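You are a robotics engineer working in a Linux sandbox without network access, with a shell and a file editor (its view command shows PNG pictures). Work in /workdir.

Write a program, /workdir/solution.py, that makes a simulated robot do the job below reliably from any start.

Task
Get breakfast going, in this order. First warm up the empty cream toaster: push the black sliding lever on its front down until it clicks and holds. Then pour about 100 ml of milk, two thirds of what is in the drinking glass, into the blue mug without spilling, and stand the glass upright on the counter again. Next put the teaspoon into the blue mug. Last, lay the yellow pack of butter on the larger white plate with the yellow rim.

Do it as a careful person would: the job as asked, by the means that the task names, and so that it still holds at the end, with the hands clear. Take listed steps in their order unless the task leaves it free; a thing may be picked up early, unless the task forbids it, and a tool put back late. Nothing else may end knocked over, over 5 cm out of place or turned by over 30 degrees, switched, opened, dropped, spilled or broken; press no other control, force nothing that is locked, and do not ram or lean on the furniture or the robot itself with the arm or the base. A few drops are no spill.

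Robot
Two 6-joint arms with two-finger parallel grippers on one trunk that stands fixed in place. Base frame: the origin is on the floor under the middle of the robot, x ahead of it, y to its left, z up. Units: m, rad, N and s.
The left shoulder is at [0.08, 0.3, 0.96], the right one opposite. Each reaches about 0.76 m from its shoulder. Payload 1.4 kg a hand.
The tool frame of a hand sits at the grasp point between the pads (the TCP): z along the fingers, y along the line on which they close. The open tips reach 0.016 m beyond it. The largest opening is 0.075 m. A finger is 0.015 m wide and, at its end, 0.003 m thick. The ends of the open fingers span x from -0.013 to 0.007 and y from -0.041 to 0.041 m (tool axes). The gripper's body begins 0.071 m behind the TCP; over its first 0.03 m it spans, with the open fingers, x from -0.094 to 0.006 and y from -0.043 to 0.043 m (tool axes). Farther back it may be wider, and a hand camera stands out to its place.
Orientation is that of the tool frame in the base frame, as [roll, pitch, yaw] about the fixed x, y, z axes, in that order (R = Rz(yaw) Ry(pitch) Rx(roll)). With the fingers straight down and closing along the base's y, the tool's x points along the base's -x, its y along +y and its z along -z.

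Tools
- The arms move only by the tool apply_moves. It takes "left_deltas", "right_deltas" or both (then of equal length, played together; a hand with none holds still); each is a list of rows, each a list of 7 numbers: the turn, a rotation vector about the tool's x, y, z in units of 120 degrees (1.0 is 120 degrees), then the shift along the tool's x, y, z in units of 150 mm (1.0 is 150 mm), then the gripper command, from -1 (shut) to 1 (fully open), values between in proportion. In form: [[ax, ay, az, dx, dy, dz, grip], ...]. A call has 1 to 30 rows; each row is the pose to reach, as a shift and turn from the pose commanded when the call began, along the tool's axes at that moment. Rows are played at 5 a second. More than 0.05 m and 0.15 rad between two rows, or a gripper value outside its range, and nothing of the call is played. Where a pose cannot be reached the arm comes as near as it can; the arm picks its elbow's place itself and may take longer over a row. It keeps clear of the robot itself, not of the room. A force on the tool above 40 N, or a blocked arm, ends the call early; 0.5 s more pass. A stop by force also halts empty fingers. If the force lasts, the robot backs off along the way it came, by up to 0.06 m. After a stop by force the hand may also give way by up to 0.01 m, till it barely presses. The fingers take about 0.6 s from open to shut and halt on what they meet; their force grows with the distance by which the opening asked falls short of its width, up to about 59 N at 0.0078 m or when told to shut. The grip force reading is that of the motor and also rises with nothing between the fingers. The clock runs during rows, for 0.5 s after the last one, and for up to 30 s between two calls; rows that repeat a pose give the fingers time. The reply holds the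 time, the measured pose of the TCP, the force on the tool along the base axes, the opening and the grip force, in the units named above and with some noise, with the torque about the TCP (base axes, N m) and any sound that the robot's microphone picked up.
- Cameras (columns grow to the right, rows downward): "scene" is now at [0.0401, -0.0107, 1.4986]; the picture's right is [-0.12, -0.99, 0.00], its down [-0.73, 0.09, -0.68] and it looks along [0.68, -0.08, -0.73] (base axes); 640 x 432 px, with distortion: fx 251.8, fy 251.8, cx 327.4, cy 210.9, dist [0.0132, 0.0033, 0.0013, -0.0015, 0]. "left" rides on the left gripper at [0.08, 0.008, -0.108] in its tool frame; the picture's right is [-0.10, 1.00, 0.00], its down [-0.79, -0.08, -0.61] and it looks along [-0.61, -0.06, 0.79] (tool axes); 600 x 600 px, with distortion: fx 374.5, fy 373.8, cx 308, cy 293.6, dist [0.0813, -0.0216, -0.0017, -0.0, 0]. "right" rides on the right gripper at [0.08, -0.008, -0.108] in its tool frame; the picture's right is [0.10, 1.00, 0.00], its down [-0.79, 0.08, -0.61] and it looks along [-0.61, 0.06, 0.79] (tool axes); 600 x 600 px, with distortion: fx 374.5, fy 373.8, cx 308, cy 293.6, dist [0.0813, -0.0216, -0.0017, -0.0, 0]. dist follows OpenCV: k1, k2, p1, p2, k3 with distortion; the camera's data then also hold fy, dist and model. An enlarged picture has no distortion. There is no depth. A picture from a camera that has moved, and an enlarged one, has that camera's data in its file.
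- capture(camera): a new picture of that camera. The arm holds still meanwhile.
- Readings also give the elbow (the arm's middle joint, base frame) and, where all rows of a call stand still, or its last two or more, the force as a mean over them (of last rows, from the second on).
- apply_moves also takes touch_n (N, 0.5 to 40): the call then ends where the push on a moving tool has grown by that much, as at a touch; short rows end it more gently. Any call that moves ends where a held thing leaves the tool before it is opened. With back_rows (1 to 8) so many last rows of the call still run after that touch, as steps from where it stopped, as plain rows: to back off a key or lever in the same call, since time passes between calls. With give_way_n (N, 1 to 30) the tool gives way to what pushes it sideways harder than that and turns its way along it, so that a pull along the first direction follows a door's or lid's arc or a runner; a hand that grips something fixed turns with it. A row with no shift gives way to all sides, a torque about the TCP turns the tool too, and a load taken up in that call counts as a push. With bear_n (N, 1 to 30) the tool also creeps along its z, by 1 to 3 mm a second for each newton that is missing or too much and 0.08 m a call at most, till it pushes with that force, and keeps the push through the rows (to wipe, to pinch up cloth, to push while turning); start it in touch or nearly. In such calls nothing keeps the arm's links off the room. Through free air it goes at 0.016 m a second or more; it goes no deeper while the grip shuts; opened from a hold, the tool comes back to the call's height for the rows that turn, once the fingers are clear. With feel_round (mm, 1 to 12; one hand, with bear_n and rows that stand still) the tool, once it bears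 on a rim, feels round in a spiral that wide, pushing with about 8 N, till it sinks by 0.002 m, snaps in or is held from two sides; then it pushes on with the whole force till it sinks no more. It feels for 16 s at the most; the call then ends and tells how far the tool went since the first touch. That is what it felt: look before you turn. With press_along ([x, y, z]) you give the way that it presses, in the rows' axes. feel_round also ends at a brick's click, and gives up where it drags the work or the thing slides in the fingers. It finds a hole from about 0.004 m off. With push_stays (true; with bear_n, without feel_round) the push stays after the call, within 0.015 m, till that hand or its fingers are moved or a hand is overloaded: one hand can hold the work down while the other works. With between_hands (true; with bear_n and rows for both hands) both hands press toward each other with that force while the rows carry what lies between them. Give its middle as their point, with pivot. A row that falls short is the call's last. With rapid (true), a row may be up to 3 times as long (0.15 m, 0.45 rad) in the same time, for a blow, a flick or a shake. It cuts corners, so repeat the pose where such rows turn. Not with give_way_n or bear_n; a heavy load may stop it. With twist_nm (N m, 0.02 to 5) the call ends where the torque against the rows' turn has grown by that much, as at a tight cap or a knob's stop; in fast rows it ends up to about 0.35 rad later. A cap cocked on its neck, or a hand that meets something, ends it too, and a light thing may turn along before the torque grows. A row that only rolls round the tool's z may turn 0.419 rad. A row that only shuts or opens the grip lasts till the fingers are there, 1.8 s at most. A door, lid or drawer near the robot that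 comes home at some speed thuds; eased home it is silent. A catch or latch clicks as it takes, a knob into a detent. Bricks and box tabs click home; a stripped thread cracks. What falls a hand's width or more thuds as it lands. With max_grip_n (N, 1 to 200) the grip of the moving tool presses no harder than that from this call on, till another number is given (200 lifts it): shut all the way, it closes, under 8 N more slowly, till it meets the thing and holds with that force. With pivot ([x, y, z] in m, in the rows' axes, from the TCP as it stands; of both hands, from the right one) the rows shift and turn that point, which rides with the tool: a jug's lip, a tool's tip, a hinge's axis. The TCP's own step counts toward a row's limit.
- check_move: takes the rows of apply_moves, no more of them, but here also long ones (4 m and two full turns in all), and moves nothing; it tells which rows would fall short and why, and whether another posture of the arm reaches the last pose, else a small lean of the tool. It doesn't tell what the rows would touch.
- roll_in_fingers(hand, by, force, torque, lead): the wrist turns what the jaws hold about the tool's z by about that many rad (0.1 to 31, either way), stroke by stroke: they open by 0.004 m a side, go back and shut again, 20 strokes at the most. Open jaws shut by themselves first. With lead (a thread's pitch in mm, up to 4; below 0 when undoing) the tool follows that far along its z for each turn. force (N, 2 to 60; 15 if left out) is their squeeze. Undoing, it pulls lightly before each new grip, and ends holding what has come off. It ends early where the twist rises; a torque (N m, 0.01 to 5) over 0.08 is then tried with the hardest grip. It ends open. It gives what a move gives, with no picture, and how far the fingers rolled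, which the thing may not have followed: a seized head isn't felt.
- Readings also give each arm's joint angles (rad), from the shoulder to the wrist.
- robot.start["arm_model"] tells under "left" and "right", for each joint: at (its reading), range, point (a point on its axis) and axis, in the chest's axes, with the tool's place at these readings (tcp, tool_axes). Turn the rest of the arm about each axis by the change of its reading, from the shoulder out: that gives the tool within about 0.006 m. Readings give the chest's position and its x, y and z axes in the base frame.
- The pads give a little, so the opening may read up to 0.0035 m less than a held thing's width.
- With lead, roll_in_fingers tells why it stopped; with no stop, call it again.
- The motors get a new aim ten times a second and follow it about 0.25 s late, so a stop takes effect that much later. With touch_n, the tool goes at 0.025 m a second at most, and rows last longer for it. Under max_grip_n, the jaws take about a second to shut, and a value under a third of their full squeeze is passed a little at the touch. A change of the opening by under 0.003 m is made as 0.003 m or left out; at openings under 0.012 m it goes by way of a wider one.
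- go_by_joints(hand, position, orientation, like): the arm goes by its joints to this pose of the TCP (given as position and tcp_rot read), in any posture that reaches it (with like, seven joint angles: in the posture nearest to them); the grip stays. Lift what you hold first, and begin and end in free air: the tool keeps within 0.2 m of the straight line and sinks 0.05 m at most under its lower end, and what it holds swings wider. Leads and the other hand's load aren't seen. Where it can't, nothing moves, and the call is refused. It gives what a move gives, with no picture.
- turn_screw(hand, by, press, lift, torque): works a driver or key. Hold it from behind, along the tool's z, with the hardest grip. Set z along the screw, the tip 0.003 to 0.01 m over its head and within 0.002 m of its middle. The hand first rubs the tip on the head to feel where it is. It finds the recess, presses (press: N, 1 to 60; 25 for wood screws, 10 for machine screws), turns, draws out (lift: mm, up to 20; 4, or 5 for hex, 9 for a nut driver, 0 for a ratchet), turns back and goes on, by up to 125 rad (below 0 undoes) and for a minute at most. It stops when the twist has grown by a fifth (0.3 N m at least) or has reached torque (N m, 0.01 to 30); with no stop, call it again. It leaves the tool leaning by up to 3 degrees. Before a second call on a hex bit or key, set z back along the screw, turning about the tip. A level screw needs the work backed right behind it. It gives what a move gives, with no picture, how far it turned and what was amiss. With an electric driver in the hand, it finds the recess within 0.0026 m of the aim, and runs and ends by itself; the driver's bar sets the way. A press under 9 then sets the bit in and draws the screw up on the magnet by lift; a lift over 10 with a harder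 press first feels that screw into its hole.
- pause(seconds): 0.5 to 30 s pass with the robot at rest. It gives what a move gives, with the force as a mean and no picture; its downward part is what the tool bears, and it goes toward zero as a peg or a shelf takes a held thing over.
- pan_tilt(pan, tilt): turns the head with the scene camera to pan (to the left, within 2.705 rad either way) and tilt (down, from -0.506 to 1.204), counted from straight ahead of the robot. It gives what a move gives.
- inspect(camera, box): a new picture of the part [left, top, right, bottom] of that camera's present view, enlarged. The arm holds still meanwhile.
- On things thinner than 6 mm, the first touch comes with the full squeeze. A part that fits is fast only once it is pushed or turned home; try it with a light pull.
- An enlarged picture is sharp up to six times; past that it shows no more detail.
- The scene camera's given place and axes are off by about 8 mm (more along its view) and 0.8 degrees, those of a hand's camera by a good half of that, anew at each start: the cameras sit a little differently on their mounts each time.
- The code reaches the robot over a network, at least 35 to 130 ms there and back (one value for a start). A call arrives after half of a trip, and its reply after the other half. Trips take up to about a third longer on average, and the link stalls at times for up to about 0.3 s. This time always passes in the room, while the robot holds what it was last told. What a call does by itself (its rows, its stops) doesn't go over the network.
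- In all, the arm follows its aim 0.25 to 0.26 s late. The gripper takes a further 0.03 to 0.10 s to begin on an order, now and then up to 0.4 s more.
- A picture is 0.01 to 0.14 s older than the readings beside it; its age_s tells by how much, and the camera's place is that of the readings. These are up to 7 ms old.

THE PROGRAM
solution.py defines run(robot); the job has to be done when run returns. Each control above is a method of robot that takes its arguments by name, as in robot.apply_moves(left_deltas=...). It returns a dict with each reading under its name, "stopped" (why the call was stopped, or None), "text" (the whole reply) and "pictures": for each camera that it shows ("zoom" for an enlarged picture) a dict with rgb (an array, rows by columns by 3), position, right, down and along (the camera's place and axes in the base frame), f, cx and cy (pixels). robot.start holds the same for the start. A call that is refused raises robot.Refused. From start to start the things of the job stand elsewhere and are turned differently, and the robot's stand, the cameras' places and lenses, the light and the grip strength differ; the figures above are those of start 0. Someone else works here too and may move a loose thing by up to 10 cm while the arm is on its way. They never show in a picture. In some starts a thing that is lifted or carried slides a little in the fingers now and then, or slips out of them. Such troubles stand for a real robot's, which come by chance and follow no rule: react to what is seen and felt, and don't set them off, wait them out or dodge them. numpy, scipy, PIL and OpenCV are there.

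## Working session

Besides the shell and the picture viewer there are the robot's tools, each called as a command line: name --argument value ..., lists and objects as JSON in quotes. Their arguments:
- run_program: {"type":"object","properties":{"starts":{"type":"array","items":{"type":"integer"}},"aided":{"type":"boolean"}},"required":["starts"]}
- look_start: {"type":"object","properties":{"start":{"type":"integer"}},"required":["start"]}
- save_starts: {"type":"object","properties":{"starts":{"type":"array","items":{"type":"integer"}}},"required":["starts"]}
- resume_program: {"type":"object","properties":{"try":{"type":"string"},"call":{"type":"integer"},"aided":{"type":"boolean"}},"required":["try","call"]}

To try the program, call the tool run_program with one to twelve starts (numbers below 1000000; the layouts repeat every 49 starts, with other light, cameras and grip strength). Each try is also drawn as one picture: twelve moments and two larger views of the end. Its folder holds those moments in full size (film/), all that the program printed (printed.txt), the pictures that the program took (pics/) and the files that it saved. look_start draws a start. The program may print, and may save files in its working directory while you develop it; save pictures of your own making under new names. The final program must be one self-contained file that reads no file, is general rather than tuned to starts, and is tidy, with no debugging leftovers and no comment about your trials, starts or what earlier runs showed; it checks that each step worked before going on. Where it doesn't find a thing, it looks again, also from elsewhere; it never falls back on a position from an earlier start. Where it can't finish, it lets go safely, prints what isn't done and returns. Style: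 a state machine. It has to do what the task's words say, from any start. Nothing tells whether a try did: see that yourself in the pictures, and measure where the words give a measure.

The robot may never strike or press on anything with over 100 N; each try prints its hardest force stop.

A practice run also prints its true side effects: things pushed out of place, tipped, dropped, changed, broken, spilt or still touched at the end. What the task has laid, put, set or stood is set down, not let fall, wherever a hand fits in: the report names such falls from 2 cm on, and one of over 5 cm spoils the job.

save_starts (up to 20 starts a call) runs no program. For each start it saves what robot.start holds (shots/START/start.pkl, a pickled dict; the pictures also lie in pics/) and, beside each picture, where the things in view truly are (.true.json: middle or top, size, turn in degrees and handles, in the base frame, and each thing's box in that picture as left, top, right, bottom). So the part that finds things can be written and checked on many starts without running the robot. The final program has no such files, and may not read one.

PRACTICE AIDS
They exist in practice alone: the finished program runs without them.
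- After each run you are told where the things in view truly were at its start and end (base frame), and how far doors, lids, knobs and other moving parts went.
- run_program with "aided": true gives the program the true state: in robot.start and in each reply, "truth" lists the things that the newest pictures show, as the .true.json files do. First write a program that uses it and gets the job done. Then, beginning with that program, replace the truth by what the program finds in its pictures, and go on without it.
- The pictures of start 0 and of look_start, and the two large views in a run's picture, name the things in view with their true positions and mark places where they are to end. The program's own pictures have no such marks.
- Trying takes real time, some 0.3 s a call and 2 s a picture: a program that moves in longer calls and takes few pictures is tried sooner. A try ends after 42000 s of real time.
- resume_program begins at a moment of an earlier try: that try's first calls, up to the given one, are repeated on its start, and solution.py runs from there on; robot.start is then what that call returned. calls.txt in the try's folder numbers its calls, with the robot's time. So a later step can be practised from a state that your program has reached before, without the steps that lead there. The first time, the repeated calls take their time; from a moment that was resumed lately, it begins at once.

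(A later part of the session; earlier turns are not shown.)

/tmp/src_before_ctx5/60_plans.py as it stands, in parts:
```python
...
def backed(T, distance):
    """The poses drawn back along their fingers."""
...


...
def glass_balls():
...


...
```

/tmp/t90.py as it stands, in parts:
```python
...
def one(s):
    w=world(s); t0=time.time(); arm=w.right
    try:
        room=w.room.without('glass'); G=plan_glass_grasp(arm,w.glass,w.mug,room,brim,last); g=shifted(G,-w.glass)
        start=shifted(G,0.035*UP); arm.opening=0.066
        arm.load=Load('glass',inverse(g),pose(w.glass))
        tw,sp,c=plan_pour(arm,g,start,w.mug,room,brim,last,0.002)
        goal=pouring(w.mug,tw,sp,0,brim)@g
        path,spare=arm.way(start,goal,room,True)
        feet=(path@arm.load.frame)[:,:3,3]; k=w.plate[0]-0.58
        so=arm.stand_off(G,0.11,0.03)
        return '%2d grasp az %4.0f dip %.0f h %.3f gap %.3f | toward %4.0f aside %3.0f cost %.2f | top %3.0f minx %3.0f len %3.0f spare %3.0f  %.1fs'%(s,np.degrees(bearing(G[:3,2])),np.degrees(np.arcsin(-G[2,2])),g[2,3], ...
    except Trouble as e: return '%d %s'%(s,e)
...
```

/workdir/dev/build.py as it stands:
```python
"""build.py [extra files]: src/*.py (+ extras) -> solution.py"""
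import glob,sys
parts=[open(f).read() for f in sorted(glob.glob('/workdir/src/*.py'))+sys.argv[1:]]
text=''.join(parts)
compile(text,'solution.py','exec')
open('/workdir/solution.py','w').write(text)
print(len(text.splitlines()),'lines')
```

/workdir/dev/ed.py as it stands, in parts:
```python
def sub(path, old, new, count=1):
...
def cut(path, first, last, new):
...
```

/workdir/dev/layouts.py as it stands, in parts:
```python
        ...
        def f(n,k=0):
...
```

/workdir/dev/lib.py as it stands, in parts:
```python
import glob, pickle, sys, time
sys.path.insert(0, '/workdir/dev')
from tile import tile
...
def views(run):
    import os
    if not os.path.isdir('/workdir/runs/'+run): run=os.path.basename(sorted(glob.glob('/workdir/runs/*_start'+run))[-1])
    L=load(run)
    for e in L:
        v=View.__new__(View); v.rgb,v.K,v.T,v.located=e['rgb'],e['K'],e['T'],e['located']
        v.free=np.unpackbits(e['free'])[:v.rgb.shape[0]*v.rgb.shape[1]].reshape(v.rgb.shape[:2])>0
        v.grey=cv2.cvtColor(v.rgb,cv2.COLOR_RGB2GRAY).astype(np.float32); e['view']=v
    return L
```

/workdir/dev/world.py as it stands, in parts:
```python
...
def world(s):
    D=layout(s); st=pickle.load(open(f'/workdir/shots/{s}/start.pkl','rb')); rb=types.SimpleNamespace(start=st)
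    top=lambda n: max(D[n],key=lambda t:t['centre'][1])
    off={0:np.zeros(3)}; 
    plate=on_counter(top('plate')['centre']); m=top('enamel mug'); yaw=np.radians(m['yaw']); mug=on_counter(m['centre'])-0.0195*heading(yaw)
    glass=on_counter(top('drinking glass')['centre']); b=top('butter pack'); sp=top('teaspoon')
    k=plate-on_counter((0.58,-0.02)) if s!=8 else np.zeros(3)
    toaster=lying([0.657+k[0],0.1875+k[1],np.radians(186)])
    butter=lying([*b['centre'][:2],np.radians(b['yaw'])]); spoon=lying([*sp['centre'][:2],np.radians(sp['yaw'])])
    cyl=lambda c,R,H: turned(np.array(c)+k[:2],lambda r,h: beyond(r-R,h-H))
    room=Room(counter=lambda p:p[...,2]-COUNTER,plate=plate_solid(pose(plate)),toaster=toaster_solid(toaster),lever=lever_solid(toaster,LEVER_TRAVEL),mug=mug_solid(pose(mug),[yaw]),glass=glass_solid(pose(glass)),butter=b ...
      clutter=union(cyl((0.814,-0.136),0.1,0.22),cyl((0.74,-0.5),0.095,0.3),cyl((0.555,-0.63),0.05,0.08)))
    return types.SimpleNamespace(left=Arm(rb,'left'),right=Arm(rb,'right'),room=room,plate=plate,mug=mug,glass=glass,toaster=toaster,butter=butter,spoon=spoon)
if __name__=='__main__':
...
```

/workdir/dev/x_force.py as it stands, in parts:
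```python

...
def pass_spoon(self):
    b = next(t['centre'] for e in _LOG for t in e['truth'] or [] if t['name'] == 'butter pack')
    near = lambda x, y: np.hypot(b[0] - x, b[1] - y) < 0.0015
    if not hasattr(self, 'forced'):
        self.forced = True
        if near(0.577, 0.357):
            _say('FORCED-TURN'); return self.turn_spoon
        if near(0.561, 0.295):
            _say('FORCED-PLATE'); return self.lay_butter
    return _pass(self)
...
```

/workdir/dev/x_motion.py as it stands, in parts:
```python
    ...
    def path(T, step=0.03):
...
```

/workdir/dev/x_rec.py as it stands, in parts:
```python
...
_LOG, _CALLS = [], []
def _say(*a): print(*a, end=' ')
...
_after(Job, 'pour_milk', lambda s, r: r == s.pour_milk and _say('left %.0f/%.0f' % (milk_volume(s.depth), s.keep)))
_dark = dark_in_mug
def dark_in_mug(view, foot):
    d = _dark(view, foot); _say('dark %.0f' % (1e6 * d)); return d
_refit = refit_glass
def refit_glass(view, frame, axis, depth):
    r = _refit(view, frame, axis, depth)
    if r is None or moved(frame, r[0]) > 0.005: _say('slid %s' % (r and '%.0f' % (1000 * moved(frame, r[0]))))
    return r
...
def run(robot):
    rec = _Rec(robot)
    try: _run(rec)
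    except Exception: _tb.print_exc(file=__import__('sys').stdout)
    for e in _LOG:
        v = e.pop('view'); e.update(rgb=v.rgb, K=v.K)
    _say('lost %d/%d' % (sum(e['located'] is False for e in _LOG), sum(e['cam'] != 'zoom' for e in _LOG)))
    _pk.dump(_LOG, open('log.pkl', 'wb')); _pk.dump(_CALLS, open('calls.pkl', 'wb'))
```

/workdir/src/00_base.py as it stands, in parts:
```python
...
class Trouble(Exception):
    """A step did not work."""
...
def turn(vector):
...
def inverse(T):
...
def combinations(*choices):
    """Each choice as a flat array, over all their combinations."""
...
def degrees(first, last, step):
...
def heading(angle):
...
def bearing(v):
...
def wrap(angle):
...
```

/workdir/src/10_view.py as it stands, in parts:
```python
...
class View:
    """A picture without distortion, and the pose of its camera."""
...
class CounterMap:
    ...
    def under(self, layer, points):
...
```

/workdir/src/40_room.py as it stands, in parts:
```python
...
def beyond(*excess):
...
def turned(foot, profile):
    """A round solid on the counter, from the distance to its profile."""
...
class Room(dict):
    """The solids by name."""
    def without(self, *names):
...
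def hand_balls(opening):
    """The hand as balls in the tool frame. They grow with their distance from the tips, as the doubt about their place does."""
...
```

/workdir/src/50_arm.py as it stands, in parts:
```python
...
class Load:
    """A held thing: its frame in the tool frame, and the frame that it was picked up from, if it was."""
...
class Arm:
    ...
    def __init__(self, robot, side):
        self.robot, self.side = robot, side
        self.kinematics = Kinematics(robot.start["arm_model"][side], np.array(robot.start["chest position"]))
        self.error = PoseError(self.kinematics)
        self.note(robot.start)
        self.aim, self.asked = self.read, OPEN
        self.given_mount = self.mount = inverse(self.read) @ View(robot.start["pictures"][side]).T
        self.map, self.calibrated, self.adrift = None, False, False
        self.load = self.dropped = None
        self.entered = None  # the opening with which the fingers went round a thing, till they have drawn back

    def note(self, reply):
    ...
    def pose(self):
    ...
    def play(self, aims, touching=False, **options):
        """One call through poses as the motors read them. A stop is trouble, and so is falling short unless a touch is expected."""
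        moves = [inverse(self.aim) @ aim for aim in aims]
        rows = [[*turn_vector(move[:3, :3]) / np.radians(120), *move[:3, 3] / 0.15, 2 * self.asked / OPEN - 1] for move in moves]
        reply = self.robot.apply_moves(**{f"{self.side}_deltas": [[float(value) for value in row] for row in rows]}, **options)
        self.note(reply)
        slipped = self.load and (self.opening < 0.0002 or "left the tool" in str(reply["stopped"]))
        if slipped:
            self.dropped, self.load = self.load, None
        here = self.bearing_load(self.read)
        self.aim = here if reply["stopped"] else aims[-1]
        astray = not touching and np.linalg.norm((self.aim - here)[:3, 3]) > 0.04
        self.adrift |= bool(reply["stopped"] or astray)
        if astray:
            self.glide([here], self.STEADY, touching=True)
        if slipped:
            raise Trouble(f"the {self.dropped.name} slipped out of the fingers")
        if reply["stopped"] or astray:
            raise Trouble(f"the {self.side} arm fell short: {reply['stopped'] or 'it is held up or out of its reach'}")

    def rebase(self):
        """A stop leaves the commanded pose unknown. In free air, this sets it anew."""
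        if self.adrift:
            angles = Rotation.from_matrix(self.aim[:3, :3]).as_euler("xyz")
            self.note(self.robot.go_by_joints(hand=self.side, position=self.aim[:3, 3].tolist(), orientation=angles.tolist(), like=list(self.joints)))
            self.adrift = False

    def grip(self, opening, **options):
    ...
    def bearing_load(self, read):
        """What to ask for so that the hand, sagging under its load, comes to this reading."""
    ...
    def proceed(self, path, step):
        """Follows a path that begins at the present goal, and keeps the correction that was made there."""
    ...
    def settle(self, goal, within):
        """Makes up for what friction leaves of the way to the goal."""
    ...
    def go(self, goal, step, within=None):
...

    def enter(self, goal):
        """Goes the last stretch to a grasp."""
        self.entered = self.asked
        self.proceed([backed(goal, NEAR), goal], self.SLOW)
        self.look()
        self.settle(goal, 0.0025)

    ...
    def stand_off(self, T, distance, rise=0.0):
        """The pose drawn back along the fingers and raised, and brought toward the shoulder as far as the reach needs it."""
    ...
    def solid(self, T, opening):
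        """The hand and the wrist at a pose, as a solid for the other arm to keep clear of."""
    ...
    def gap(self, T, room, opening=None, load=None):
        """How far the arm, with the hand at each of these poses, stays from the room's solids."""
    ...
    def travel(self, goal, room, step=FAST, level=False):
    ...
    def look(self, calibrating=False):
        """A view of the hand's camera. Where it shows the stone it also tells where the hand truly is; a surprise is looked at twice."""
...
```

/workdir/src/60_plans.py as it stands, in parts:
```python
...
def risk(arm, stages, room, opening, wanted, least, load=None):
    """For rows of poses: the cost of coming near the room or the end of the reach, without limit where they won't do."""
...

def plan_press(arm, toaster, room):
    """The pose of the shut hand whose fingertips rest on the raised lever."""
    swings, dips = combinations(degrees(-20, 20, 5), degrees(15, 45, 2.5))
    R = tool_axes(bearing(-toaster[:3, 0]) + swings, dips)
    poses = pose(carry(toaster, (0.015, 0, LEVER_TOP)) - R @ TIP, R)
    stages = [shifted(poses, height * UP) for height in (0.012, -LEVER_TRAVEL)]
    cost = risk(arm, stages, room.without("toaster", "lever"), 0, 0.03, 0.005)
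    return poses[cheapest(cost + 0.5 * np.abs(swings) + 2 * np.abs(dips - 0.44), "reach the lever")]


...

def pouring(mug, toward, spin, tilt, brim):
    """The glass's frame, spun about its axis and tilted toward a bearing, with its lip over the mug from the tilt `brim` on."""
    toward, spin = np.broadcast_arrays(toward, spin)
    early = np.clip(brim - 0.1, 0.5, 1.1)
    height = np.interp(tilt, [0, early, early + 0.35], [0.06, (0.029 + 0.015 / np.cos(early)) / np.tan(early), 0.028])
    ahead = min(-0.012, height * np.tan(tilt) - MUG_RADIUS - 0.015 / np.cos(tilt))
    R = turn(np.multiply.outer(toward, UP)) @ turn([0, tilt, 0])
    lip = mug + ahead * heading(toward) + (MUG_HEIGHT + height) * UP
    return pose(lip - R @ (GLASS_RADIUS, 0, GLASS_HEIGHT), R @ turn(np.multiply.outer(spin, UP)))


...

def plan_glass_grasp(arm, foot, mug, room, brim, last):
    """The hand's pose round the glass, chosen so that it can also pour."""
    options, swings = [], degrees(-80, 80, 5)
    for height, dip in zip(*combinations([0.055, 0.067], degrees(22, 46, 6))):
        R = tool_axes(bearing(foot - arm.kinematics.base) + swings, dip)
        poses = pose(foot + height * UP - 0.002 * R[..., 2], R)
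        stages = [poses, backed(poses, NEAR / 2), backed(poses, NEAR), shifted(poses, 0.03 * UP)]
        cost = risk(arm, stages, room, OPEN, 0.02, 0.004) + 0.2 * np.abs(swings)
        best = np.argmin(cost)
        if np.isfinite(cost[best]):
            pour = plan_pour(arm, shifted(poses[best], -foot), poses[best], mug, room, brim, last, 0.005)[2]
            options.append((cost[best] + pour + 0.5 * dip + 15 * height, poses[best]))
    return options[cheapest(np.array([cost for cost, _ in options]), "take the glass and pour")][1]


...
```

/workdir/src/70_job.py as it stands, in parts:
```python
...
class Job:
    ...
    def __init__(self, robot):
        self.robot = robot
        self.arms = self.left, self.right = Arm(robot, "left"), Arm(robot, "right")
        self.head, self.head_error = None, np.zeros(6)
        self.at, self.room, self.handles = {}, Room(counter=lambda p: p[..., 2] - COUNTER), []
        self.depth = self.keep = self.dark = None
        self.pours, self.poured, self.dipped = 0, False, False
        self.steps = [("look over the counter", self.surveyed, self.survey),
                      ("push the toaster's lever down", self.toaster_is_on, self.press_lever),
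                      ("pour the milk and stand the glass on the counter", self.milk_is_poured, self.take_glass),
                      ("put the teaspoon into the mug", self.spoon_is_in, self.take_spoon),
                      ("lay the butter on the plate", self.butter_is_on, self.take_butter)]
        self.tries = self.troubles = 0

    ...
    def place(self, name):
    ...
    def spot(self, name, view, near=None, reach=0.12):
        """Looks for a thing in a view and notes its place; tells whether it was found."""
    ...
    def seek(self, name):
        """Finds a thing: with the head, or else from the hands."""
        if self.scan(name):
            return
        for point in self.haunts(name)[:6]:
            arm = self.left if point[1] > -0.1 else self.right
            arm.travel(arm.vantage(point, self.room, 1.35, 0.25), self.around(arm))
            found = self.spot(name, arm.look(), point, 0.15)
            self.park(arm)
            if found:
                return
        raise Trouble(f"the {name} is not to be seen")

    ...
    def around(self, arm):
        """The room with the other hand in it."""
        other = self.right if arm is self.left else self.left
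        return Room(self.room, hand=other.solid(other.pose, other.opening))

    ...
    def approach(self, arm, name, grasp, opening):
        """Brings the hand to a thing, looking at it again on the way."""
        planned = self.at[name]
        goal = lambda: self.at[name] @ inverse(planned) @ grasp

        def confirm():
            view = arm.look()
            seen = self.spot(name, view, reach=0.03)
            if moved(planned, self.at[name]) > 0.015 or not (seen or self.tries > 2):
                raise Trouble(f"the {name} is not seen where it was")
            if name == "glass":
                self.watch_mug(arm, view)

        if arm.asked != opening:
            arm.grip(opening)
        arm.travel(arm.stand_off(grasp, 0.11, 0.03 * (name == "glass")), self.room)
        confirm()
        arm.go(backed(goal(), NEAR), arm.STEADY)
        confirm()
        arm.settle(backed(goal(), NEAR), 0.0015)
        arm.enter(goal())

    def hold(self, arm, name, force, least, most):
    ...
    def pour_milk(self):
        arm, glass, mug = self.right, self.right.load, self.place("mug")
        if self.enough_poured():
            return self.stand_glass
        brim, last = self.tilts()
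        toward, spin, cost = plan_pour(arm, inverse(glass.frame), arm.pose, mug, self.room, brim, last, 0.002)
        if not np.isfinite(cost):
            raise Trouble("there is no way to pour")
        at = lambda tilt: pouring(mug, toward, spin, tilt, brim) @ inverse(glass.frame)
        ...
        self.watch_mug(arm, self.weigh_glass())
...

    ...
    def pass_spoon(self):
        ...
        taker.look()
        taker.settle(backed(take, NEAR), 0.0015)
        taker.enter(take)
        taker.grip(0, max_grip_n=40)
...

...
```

View /tmp/a.png

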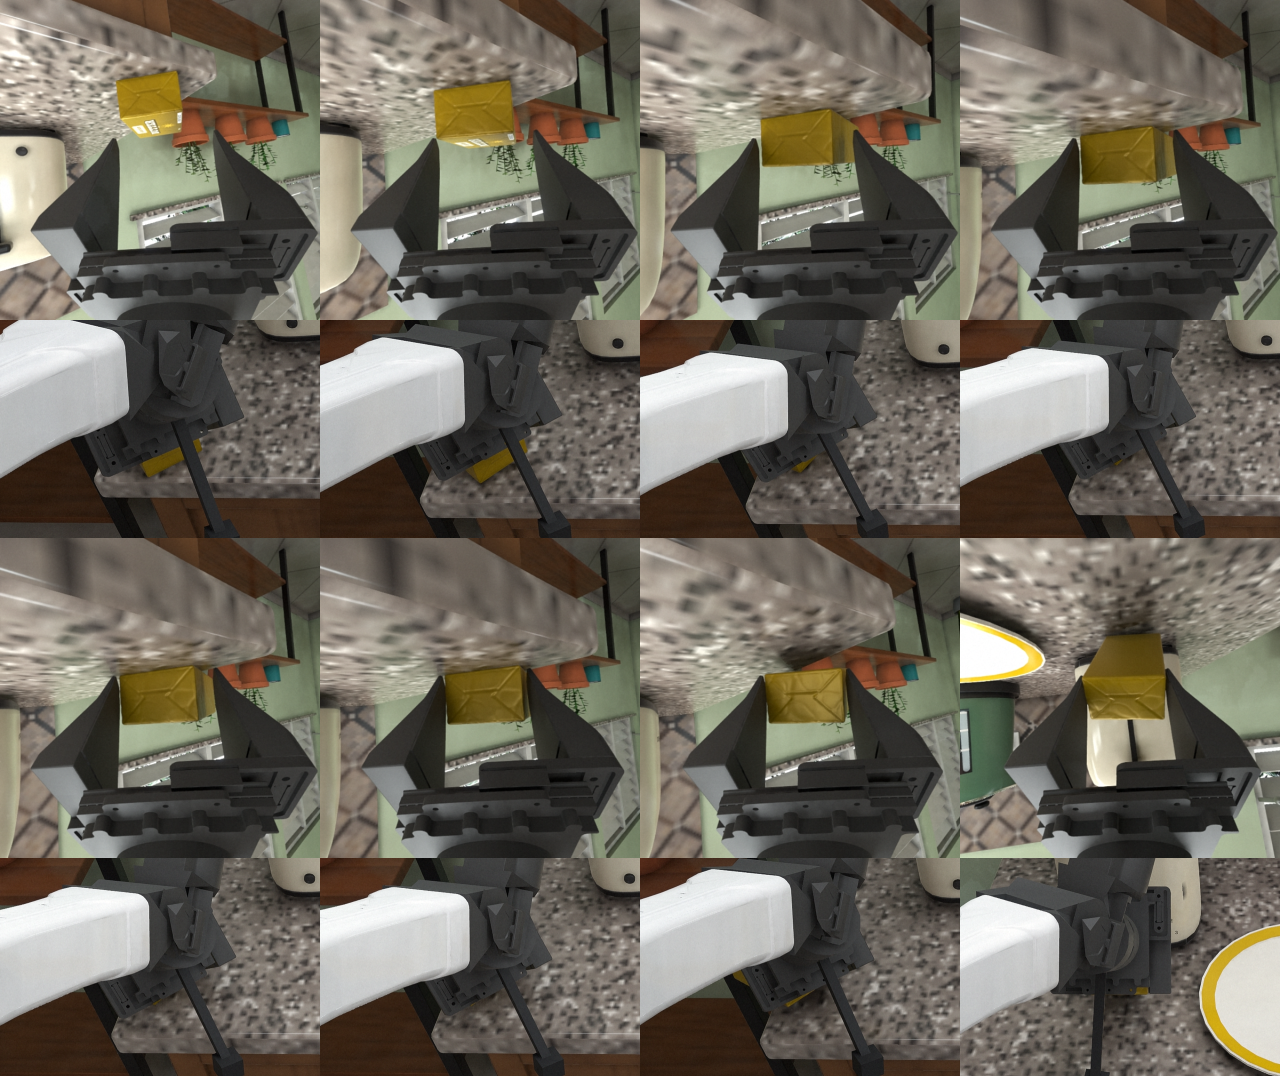

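```bash
cd /workdir
cat > /tmp/e25.py <<'E'
import sys; sys.path.insert(0,'/workdir/dev')
from ed import *
A,P,J='/workdir/src/50_arm.py','/workdir/src/60_plans.py','/workdir/src/70_job.py'
sub(A,'''        self.map, self.calibrated, self.adrift = None, False, False
        self.load = self.dropped = None
''','''        self.other = self.map = self.load = self.dropped = None
        self.calibrated = False
''')
sub(A,'''        self.note(reply)
        slipped = self.load and''','''        self.note(reply)
        if f"{self.other.side} hand" in str(reply["stopped"]):
            self.other.note(reply)
            self.other.aim = self.other.bearing_load(self.other.read)
        slipped = self.load and''')
sub(A,'''        self.adrift |= bool(reply["stopped"] or astray)
''','')
sub(A,'''        if self.adrift:
            angles = Rotation.from_matrix(self.aim[:3, :3]).as_euler("xyz")
            self.note(self.robot.go_by_joints(hand=self.side, position=self.aim[:3, 3].tolist(), orientation=angles.tolist(), like=list(self.joints)))
            self.adrift = False
''','''        angles = Rotation.from_matrix(self.aim[:3, :3]).as_euler("xyz")
        self.note(self.robot.go_by_joints(hand=self.side, position=self.aim[:3, 3].tolist(), orientation=angles.tolist(), like=list(self.joints)))
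''')
sub(A,'"""A stop leaves the commanded pose unknown. In free air, this sets it anew."""','"""Sets the commanded pose anew, since a stop leaves it in doubt. The hand has to be in free air."""')
sub(A,'''    def enter(self, goal):
        """Goes the last stretch to a grasp."""
        self.entered = self.asked
        self.proceed([backed(goal, NEAR), goal], self.SLOW)''','''    def enter(self, goal, stretch=NEAR):
        """Goes the last stretch to a grasp."""
        self.settle(backed(goal, stretch), 0.0015)
        self.entered = self.asked
        self.proceed([backed(goal, stretch), goal], self.SLOW)''')
sub(J,'''        self.head, self.head_error = None''','''        self.left.other, self.right.other = self.right, self.left
        self.head, self.head_error = None''')
sub(J,'''        other = self.right if arm is self.left else self.left
        return Room(self.room, hand=other.solid(other.pose, other.opening))''','''        return Room(self.room, hand=arm.other.solid(arm.other.pose, arm.other.opening))''')
sub(J,'''        arm.travel(arm.stand_off(grasp, 0.11, 0.03 * (name == "glass")), self.room)
        confirm()
        arm.go(backed(goal(), NEAR), arm.STEADY)
        confirm()
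        arm.settle(backed(goal(), NEAR), 0.0015)
        arm.enter(goal())
''','''        stretch = last_stretch(grasp, opening, self.room[name])
        arm.travel(arm.stand_off(grasp, stretch + 0.06, 0.03 * (name == "glass")), self.room)
        confirm()
        arm.go(backed(goal(), stretch), arm.STEADY)
        confirm()
        arm.enter(goal(), stretch)
''')
sub(J,'''        taker.settle(backed(take, NEAR), 0.0015)
''','')
sub(J,'''        arm.look()
        arm.load = Load(name, inverse(arm.pose) @ self.at[name], self.at[name])''','''        view, place = arm.look(), self.place(name)
        if name == "butter" and self.spot(name, view) and np.linalg.norm(self.place(name) - place) > 0.022:
            raise Trouble("the fingers have pushed the butter away")
        arm.load = Load(name, inverse(arm.pose) @ self.at[name], self.at[name])''')
sub(J,'''        """Finds a thing: with the head, or else from the hands."""''','''        """Finds a thing: with the head, or else from the hands. A search in vain counts for several troubles."""''')
sub(J,'''        raise Trouble(f"the {name} is not to be seen")''','''        self.troubles += 3
        raise Trouble(f"the {name} is not to be seen")''')
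sub(J,'''        toward, spin, cost = plan_pour(''','''        manner, cost = plan_pour(''')
sub(J,'pouring(mug, toward, spin, tilt, brim)','pouring(mug, *manner, tilt, brim)')
cut(P,'def pouring(','def plan_glass_grasp(','''def pouring(mug, toward, spin, handle, tilt, brim):
    """The glass's frame, spun about its axis and tilted toward a bearing, with its lip over the mug from the tilt `brim` on.

    Its wall keeps clear of the mug's rim, and of a handle that stands out by so much."""
    late = max(tilt, np.clip(brim - 0.1, 0.5, 1.1))
    least = np.maximum((MUG_RADIUS + handle - 0.012 + 0.015 / np.cos(late)) / np.tan(late) - handle / 3, 0.028)
    height = 0.055 + (least - 0.055) * tilt / late
    ahead = np.minimum(-0.012, (height + handle / 3) * np.tan(tilt) - MUG_RADIUS - handle - 0.015 / np.cos(tilt))
    R = turn(np.multiply.outer(toward, UP)) @ turn([0, tilt, 0])
    lip = mug + ahead[..., None] * heading(toward) + np.multiply.outer(MUG_HEIGHT + height, UP)
    return pose(lip - R @ (GLASS_RADIUS, 0, GLASS_HEIGHT), R @ turn(np.multiply.outer(spin, UP)))


def plan_pour(arm, grasp, start, mug, room, brim, last, least):
    """The manner of pouring and its cost, for a hand at `grasp` in the glass's frame that comes from `start`.

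    The glass should have a short way to go, and stay over the counter."""
    toward, aside, handle = combinations(degrees(-180, 170, 10), np.concatenate([degrees(-90, -30, 5), degrees(30, 90, 5)]), [0, 0.037])
    spin = aside - bearing(grasp[:3, 2])
    glasses = [pouring(mug, toward, spin, handle, tilt, brim) for tilt in (last + 0.05, brim, brim / 2, 0)]
    stream = turned(mug, lambda r, h: beyond(r - 0.018, h - MUG_HEIGHT - 0.028))
    cost = risk(arm, [glass @ grasp for glass in glasses], Room(room, stream=stream), 2 * GLASS_RADIUS, 0.025, least)
    able = np.flatnonzero(np.isfinite(cost))
    for glass in glasses if len(able) else []:
        cost[able] += np.where(gap(glass[able], glass_balls(), room) > least, 0, np.inf)
        cost[able] += np.maximum(1 - gap(glass[able], glass_balls(), room.without("mug", "counter")) / 0.03, 0) ** 2
    cost += 0.1 * np.abs(wrap(toward + aside - bearing(start[:3, 2]))) + 2 * np.linalg.norm((glasses[-1] @ grasp - start)[:, :3, 3], axis=1)
    cost += 4 * handle + 6 * np.maximum(GLASS_RADIUS - arm.map.under(arm.map.inland, glasses[-1][:, :3, 3]), 0)
    best = np.argmin(cost)
    return (toward[best], spin[best], handle[best]), cost[best]


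''')
sub(P,'mug, room, brim, last, 0.005)[2]','mug, room, brim, last, 0.005)[1]')
sub(P,'''def plan_press(''','''def last_stretch(grasp, opening, solid):
    """How far back from a grasp the fingers are clear of the thing even when they are somewhat off to one side."""
    stretches = np.linspace(NEAR, 0.09, 9)
    gaps = gap(np.array([backed(grasp, stretch) for stretch in stretches]), hand_balls(max(opening - 0.02, 0)), Room(thing=solid))
    return stretches[np.argmax(np.minimum(gaps, 0.007))]


def plan_press(''')
E
cat dev/ed.py; python3 /tmp/e25.py && grep -n "def plan_glass_grasp" -B3 src/60_plans.py; python3 dev/undefined.py
```

```text
def sub(path, old, new, count=1):
    t=open(path).read(); assert t.count(old)>=1,(path,old); assert count!=1 or t.count(old)==1,(path,old,t.count(old)); open(path,'w').write(t.replace(old,new))
def cut(path, first, last, new):
    t=open(path).read(); a=t.index(first); b=t.index(last,a) if last else len(t); open(path,'w').write(t[:a]+new+t[b:])
88-    return (toward[best], spin[best], handle[best]), cost[best]
89-
90-
91:def plan_glass_grasp(arm, foot, mug, room, brim, last):
undefined []
unused []
attrs? {'items'}
2063 lines, longest 157
```

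```bash
cd /workdir; sed -i 's/height = 0.055 + (least - 0.055) \* tilt \/ late/height = 0.06 + (least - 0.06) * tilt \/ late/' src/60_plans.py
python3 - <<'E'
import sys; sys.path.insert(0,'/workdir/dev')
from ed import *
sub('/workdir/dev/world.py',"    return types.SimpleNamespace(left=Arm(rb,'left'),right=Arm(rb,'right'),","""    L,R=Arm(rb,'left'),Arm(rb,'right'); L.other,R.other=R,L
    inland=lambda p: np.maximum(np.minimum(p[...,0]-0.44-k[0],0.44+k[1]-p[...,1]),0)
    L.map=R.map=types.SimpleNamespace(inland=inland,stony=lambda p:(inland(p)>0.02)&(np.linalg.norm((p-plate)[...,:2],axis=-1)>0.14)&(p[...,0]<0.75),under=lambda f,p:f(p),bare=lambda p:inland(p)>0)
    return types.SimpleNamespace(left=L,right=R,""")
sub('/tmp/t90.py',"tw,sp,c=plan_pour","(tw,sp,hd),c=plan_pour")
sub('/tmp/t90.py',"pouring(w.mug,tw,sp,0,brim)","pouring(w.mug,tw,sp,hd,0,brim)")
sub('/tmp/t90.py',"cost %.2f |","H%d cost %.2f |")
sub('/tmp/t90.py',"g[:3,2]))),c,","g[:3,2]))),hd>0,c,")
E
OMP_NUM_THREADS=1 python3 /tmp/t90.py | cut -c1-125 | awk '/H1/ || !/top  35/ || /minx +-/ || /len [2-9]/ || !/dip 34/'
```

```text
 4 grasp az    5 dip 28 h 0.056 gap 0.013 | toward  -70 aside  45 H1 cost 0.30 | top  35 minx  52 len  49 spare  11  0.7s
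 7 grasp az    5 dip 28 h 0.056 gap 0.013 | toward   80 aside -55 H1 cost 0.70 | top  35 minx  61 len 228 spare   0  0.4s
11 grasp az   -1 dip 34 h 0.056 gap 0.026 | toward  -90 aside  35 H1 cost 0.30 | top  35 minx  83 len  27 spare   5  0.8s
13 grasp az  -11 dip 34 h 0.068 gap 0.012 | toward  -60 aside  30 H0 cost 0.47 | top  75 minx   1 len 292 spare   1  0.6s
15 grasp az    5 dip 28 h 0.056 gap 0.013 | toward  -80 aside  45 H1 cost 0.40 | top  35 minx  75 len  87 spare   8  0.7s
16 grasp az   11 dip 28 h 0.056 gap 0.013 | toward  -60 aside  70 H0 cost 0.73 | top  35 minx  49 len  89 spare   3  0.4s
18 grasp az   -5 dip 40 h 0.056 gap 0.010 | toward  -80 aside  30 H0 cost 0.41 | top  72 minx  41 len 180 spare   3  0.7s
19 grasp az    9 dip 34 h 0.056 gap 0.029 | toward  -90 aside  45 H1 cost 0.45 | top  35 minx 119 len  69 spare   9  0.5s
21 grasp az   10 dip 34 h 0.056 gap 0.029 | toward  -90 aside  45 H1 cost 0.56 | top  35 minx 146 len 120 spare   4  0.6s
24 grasp az    6 dip 28 h 0.056 gap 0.013 | toward  -60 aside  70 H0 cost 0.69 | top  75 minx  48 len 251 spare   1  0.4s
30 grasp az   16 dip 34 h 0.056 gap 0.029 | toward  -90 aside  35 H1 cost 0.41 | top  35 minx  58 len  68 spare   9  0.7s
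31 grasp az    9 dip 28 h 0.056 gap 0.013 | toward -120 aside  50 H1 cost 0.54 | top  35 minx 112 len 111 spare   5  0.9s
32 grasp az   10 dip 34 h 0.056 gap 0.029 | toward  -80 aside  40 H1 cost 0.32 | top  35 minx 129 len  27 spare   4  0.6s
34 grasp az   10 dip 34 h 0.056 gap 0.029 | toward  -90 aside  35 H1 cost 0.47 | top  35 minx  55 len 105 spare   3  0.7s
36 grasp az   15 dip 34 h 0.056 gap 0.029 | toward -100 aside  40 H1 cost 0.44 | top  35 minx  96 len  69 spare   9  0.9s
```

```bash
cd /workdir; python3 - <<'E'
import sys; sys.path.insert(0,'/workdir/dev')
from ed import *
P='/workdir/src/60_plans.py'
sub(P,"+ 2 * np.linalg.norm((glasses[-1] @ grasp - start)[:, :3, 3], axis=1)","+ 6 * np.linalg.norm((glasses[-1] @ grasp - start)[:, :3, 3], axis=1) ** 2")
sub(P,"cost += 4 * handle +","cost += 3 * handle +")
sub(P,"OPEN, 0.02, 0.004) + 0.2 * np.abs(swings)\n        best","OPEN, 0.025, 0.004) + 0.2 * np.abs(swings)\n        best")
E
OMP_NUM_THREADS=1 python3 /tmp/t90.py | cut -c1-125 | awk '/H1/ || !/top  35/ || /minx +-/ || /len [2-9]/ || !/dip 34/'
```

```text
 4 grasp az    5 dip 34 h 0.056 gap 0.029 | toward  -80 aside  40 H1 cost 0.27 | top  35 minx  52 len  68 spare   3  0.7s
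 7 grasp az    5 dip 28 h 0.056 gap 0.013 | toward   80 aside -55 H1 cost 0.51 | top  35 minx  61 len 228 spare   0  0.5s
 9 grasp az    6 dip 34 h 0.056 gap 0.029 | toward  -90 aside  40 H1 cost 0.31 | top  35 minx 112 len 109 spare   6  0.7s
11 grasp az   -1 dip 34 h 0.056 gap 0.026 | toward  -90 aside  35 H1 cost 0.21 | top  35 minx  83 len  27 spare   5  0.8s
13 grasp az  -16 dip 40 h 0.068 gap 0.014 | toward  -60 aside  30 H0 cost 0.31 | top  75 minx   1 len 292 spare   2  0.6s
16 grasp az   11 dip 28 h 0.056 gap 0.013 | toward  -60 aside  70 H0 cost 0.60 | top  35 minx  49 len  89 spare   3  0.4s
17 grasp az   18 dip 34 h 0.056 gap 0.029 | toward  -80 aside  45 H1 cost 0.39 | top  35 minx  40 len 139 spare   2  0.7s
18 grasp az  -10 dip 40 h 0.068 gap 0.018 | toward  -70 aside  30 H0 cost 0.29 | top  72 minx  26 len 191 spare   1  0.7s
19 grasp az    9 dip 34 h 0.056 gap 0.029 | toward  -90 aside  45 H1 cost 0.30 | top  35 minx 119 len  69 spare   9  0.6s
21 grasp az   10 dip 34 h 0.056 gap 0.029 | toward  -90 aside  45 H1 cost 0.37 | top  35 minx 146 len 120 spare   4  0.6s
24 grasp az    6 dip 34 h 0.056 gap 0.029 | toward  -80 aside  60 H0 cost 0.66 | top  75 minx  -2 len 311 spare   3  0.6s
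30 grasp az   16 dip 34 h 0.056 gap 0.029 | toward  -90 aside  35 H1 cost 0.26 | top  35 minx  58 len  68 spare   9  0.7s
31 grasp az    9 dip 34 h 0.056 gap 0.029 | toward  -90 aside  30 H1 cost 0.42 | top  35 minx  49 len 156 spare   3  0.9s
32 grasp az   10 dip 34 h 0.056 gap 0.029 | toward  -80 aside  40 H1 cost 0.23 | top  35 minx 129 len  27 spare   4  0.7s
34 grasp az   10 dip 34 h 0.056 gap 0.029 | toward  -90 aside  35 H1 cost 0.29 | top  35 minx  55 len 105 spare   3  0.8s
36 grasp az   15 dip 34 h 0.056 gap 0.029 | toward -100 aside  40 H1 cost 0.30 | top  35 minx  96 len  69 spare   9  0.9s
39 grasp az   11 dip 34 h 0.056 gap 0.029 | toward  -90 aside  40 H1 cost 0.35 | top  35 minx  38 len 137 spare   3  0.4s
```

```bash
cd /workdir; python3 - <<'E'
import sys; sys.path.insert(0,'/workdir/dev')
from ed import *
X='/workdir/dev/x_rec.py'
sub(X,"e.update(rgb=v.rgb, K=v.K)","e.update(jpg=cv2.imencode('.jpg', v.rgb, [cv2.IMWRITE_JPEG_QUALITY, 97, cv2.IMWRITE_JPEG_SAMPLING_FACTOR, cv2.IMWRITE_JPEG_SAMPLING_FACTOR_444])[1], K=v.K)")
sub(X,"_dark = dark_in_mug\n","""_spot = Job.spot
def spot(self, name, view, *a, **k):
    before = self.at.get(name); r = _spot(self, name, view, *a, **k)
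    _LOG[-1].setdefault('spots', []).append((name, before, self.at[name] if r else None))
    if name == 'butter' and _tb.extract_stack()[-2].name == 'hold': _say('held(%s)' % ('%.0f' % (1000 * np.linalg.norm((before - self.at[name])[:3, 3])) if r else '-'))
    return r
Job.spot = spot
_dark = dark_in_mug
""")
sub(X,"    r = _refit(view, frame, axis, depth)\n","    r = _refit(view, frame, axis, depth); _LOG[-1]['refit'] = (frame, axis, depth, r)\n")
sub('/workdir/dev/lib.py',"        v=View.__new__(View);","        if 'jpg' in e: e['rgb']=cv2.imdecode(e['jpg'],1)\n        v=View.__new__(View);")
sub('/workdir/dev/x_force.py',"near(0.577, 0.357)","near(9, 9)")
E
python3 -c "import cv2; print(cv2.__version__, cv2.IMWRITE_JPEG_SAMPLING_FACTOR_444)"; python3 dev/build.py dev/x_rec.py dev/x_force.py; python3 dev/undefined.py; rm -rf dev/src_v025; cp -r src dev/src_v025
```

```text
4.12.0 1118481
2152 lines
undefined []
unused []
attrs? {'items'}
2063 lines, longest 157
```

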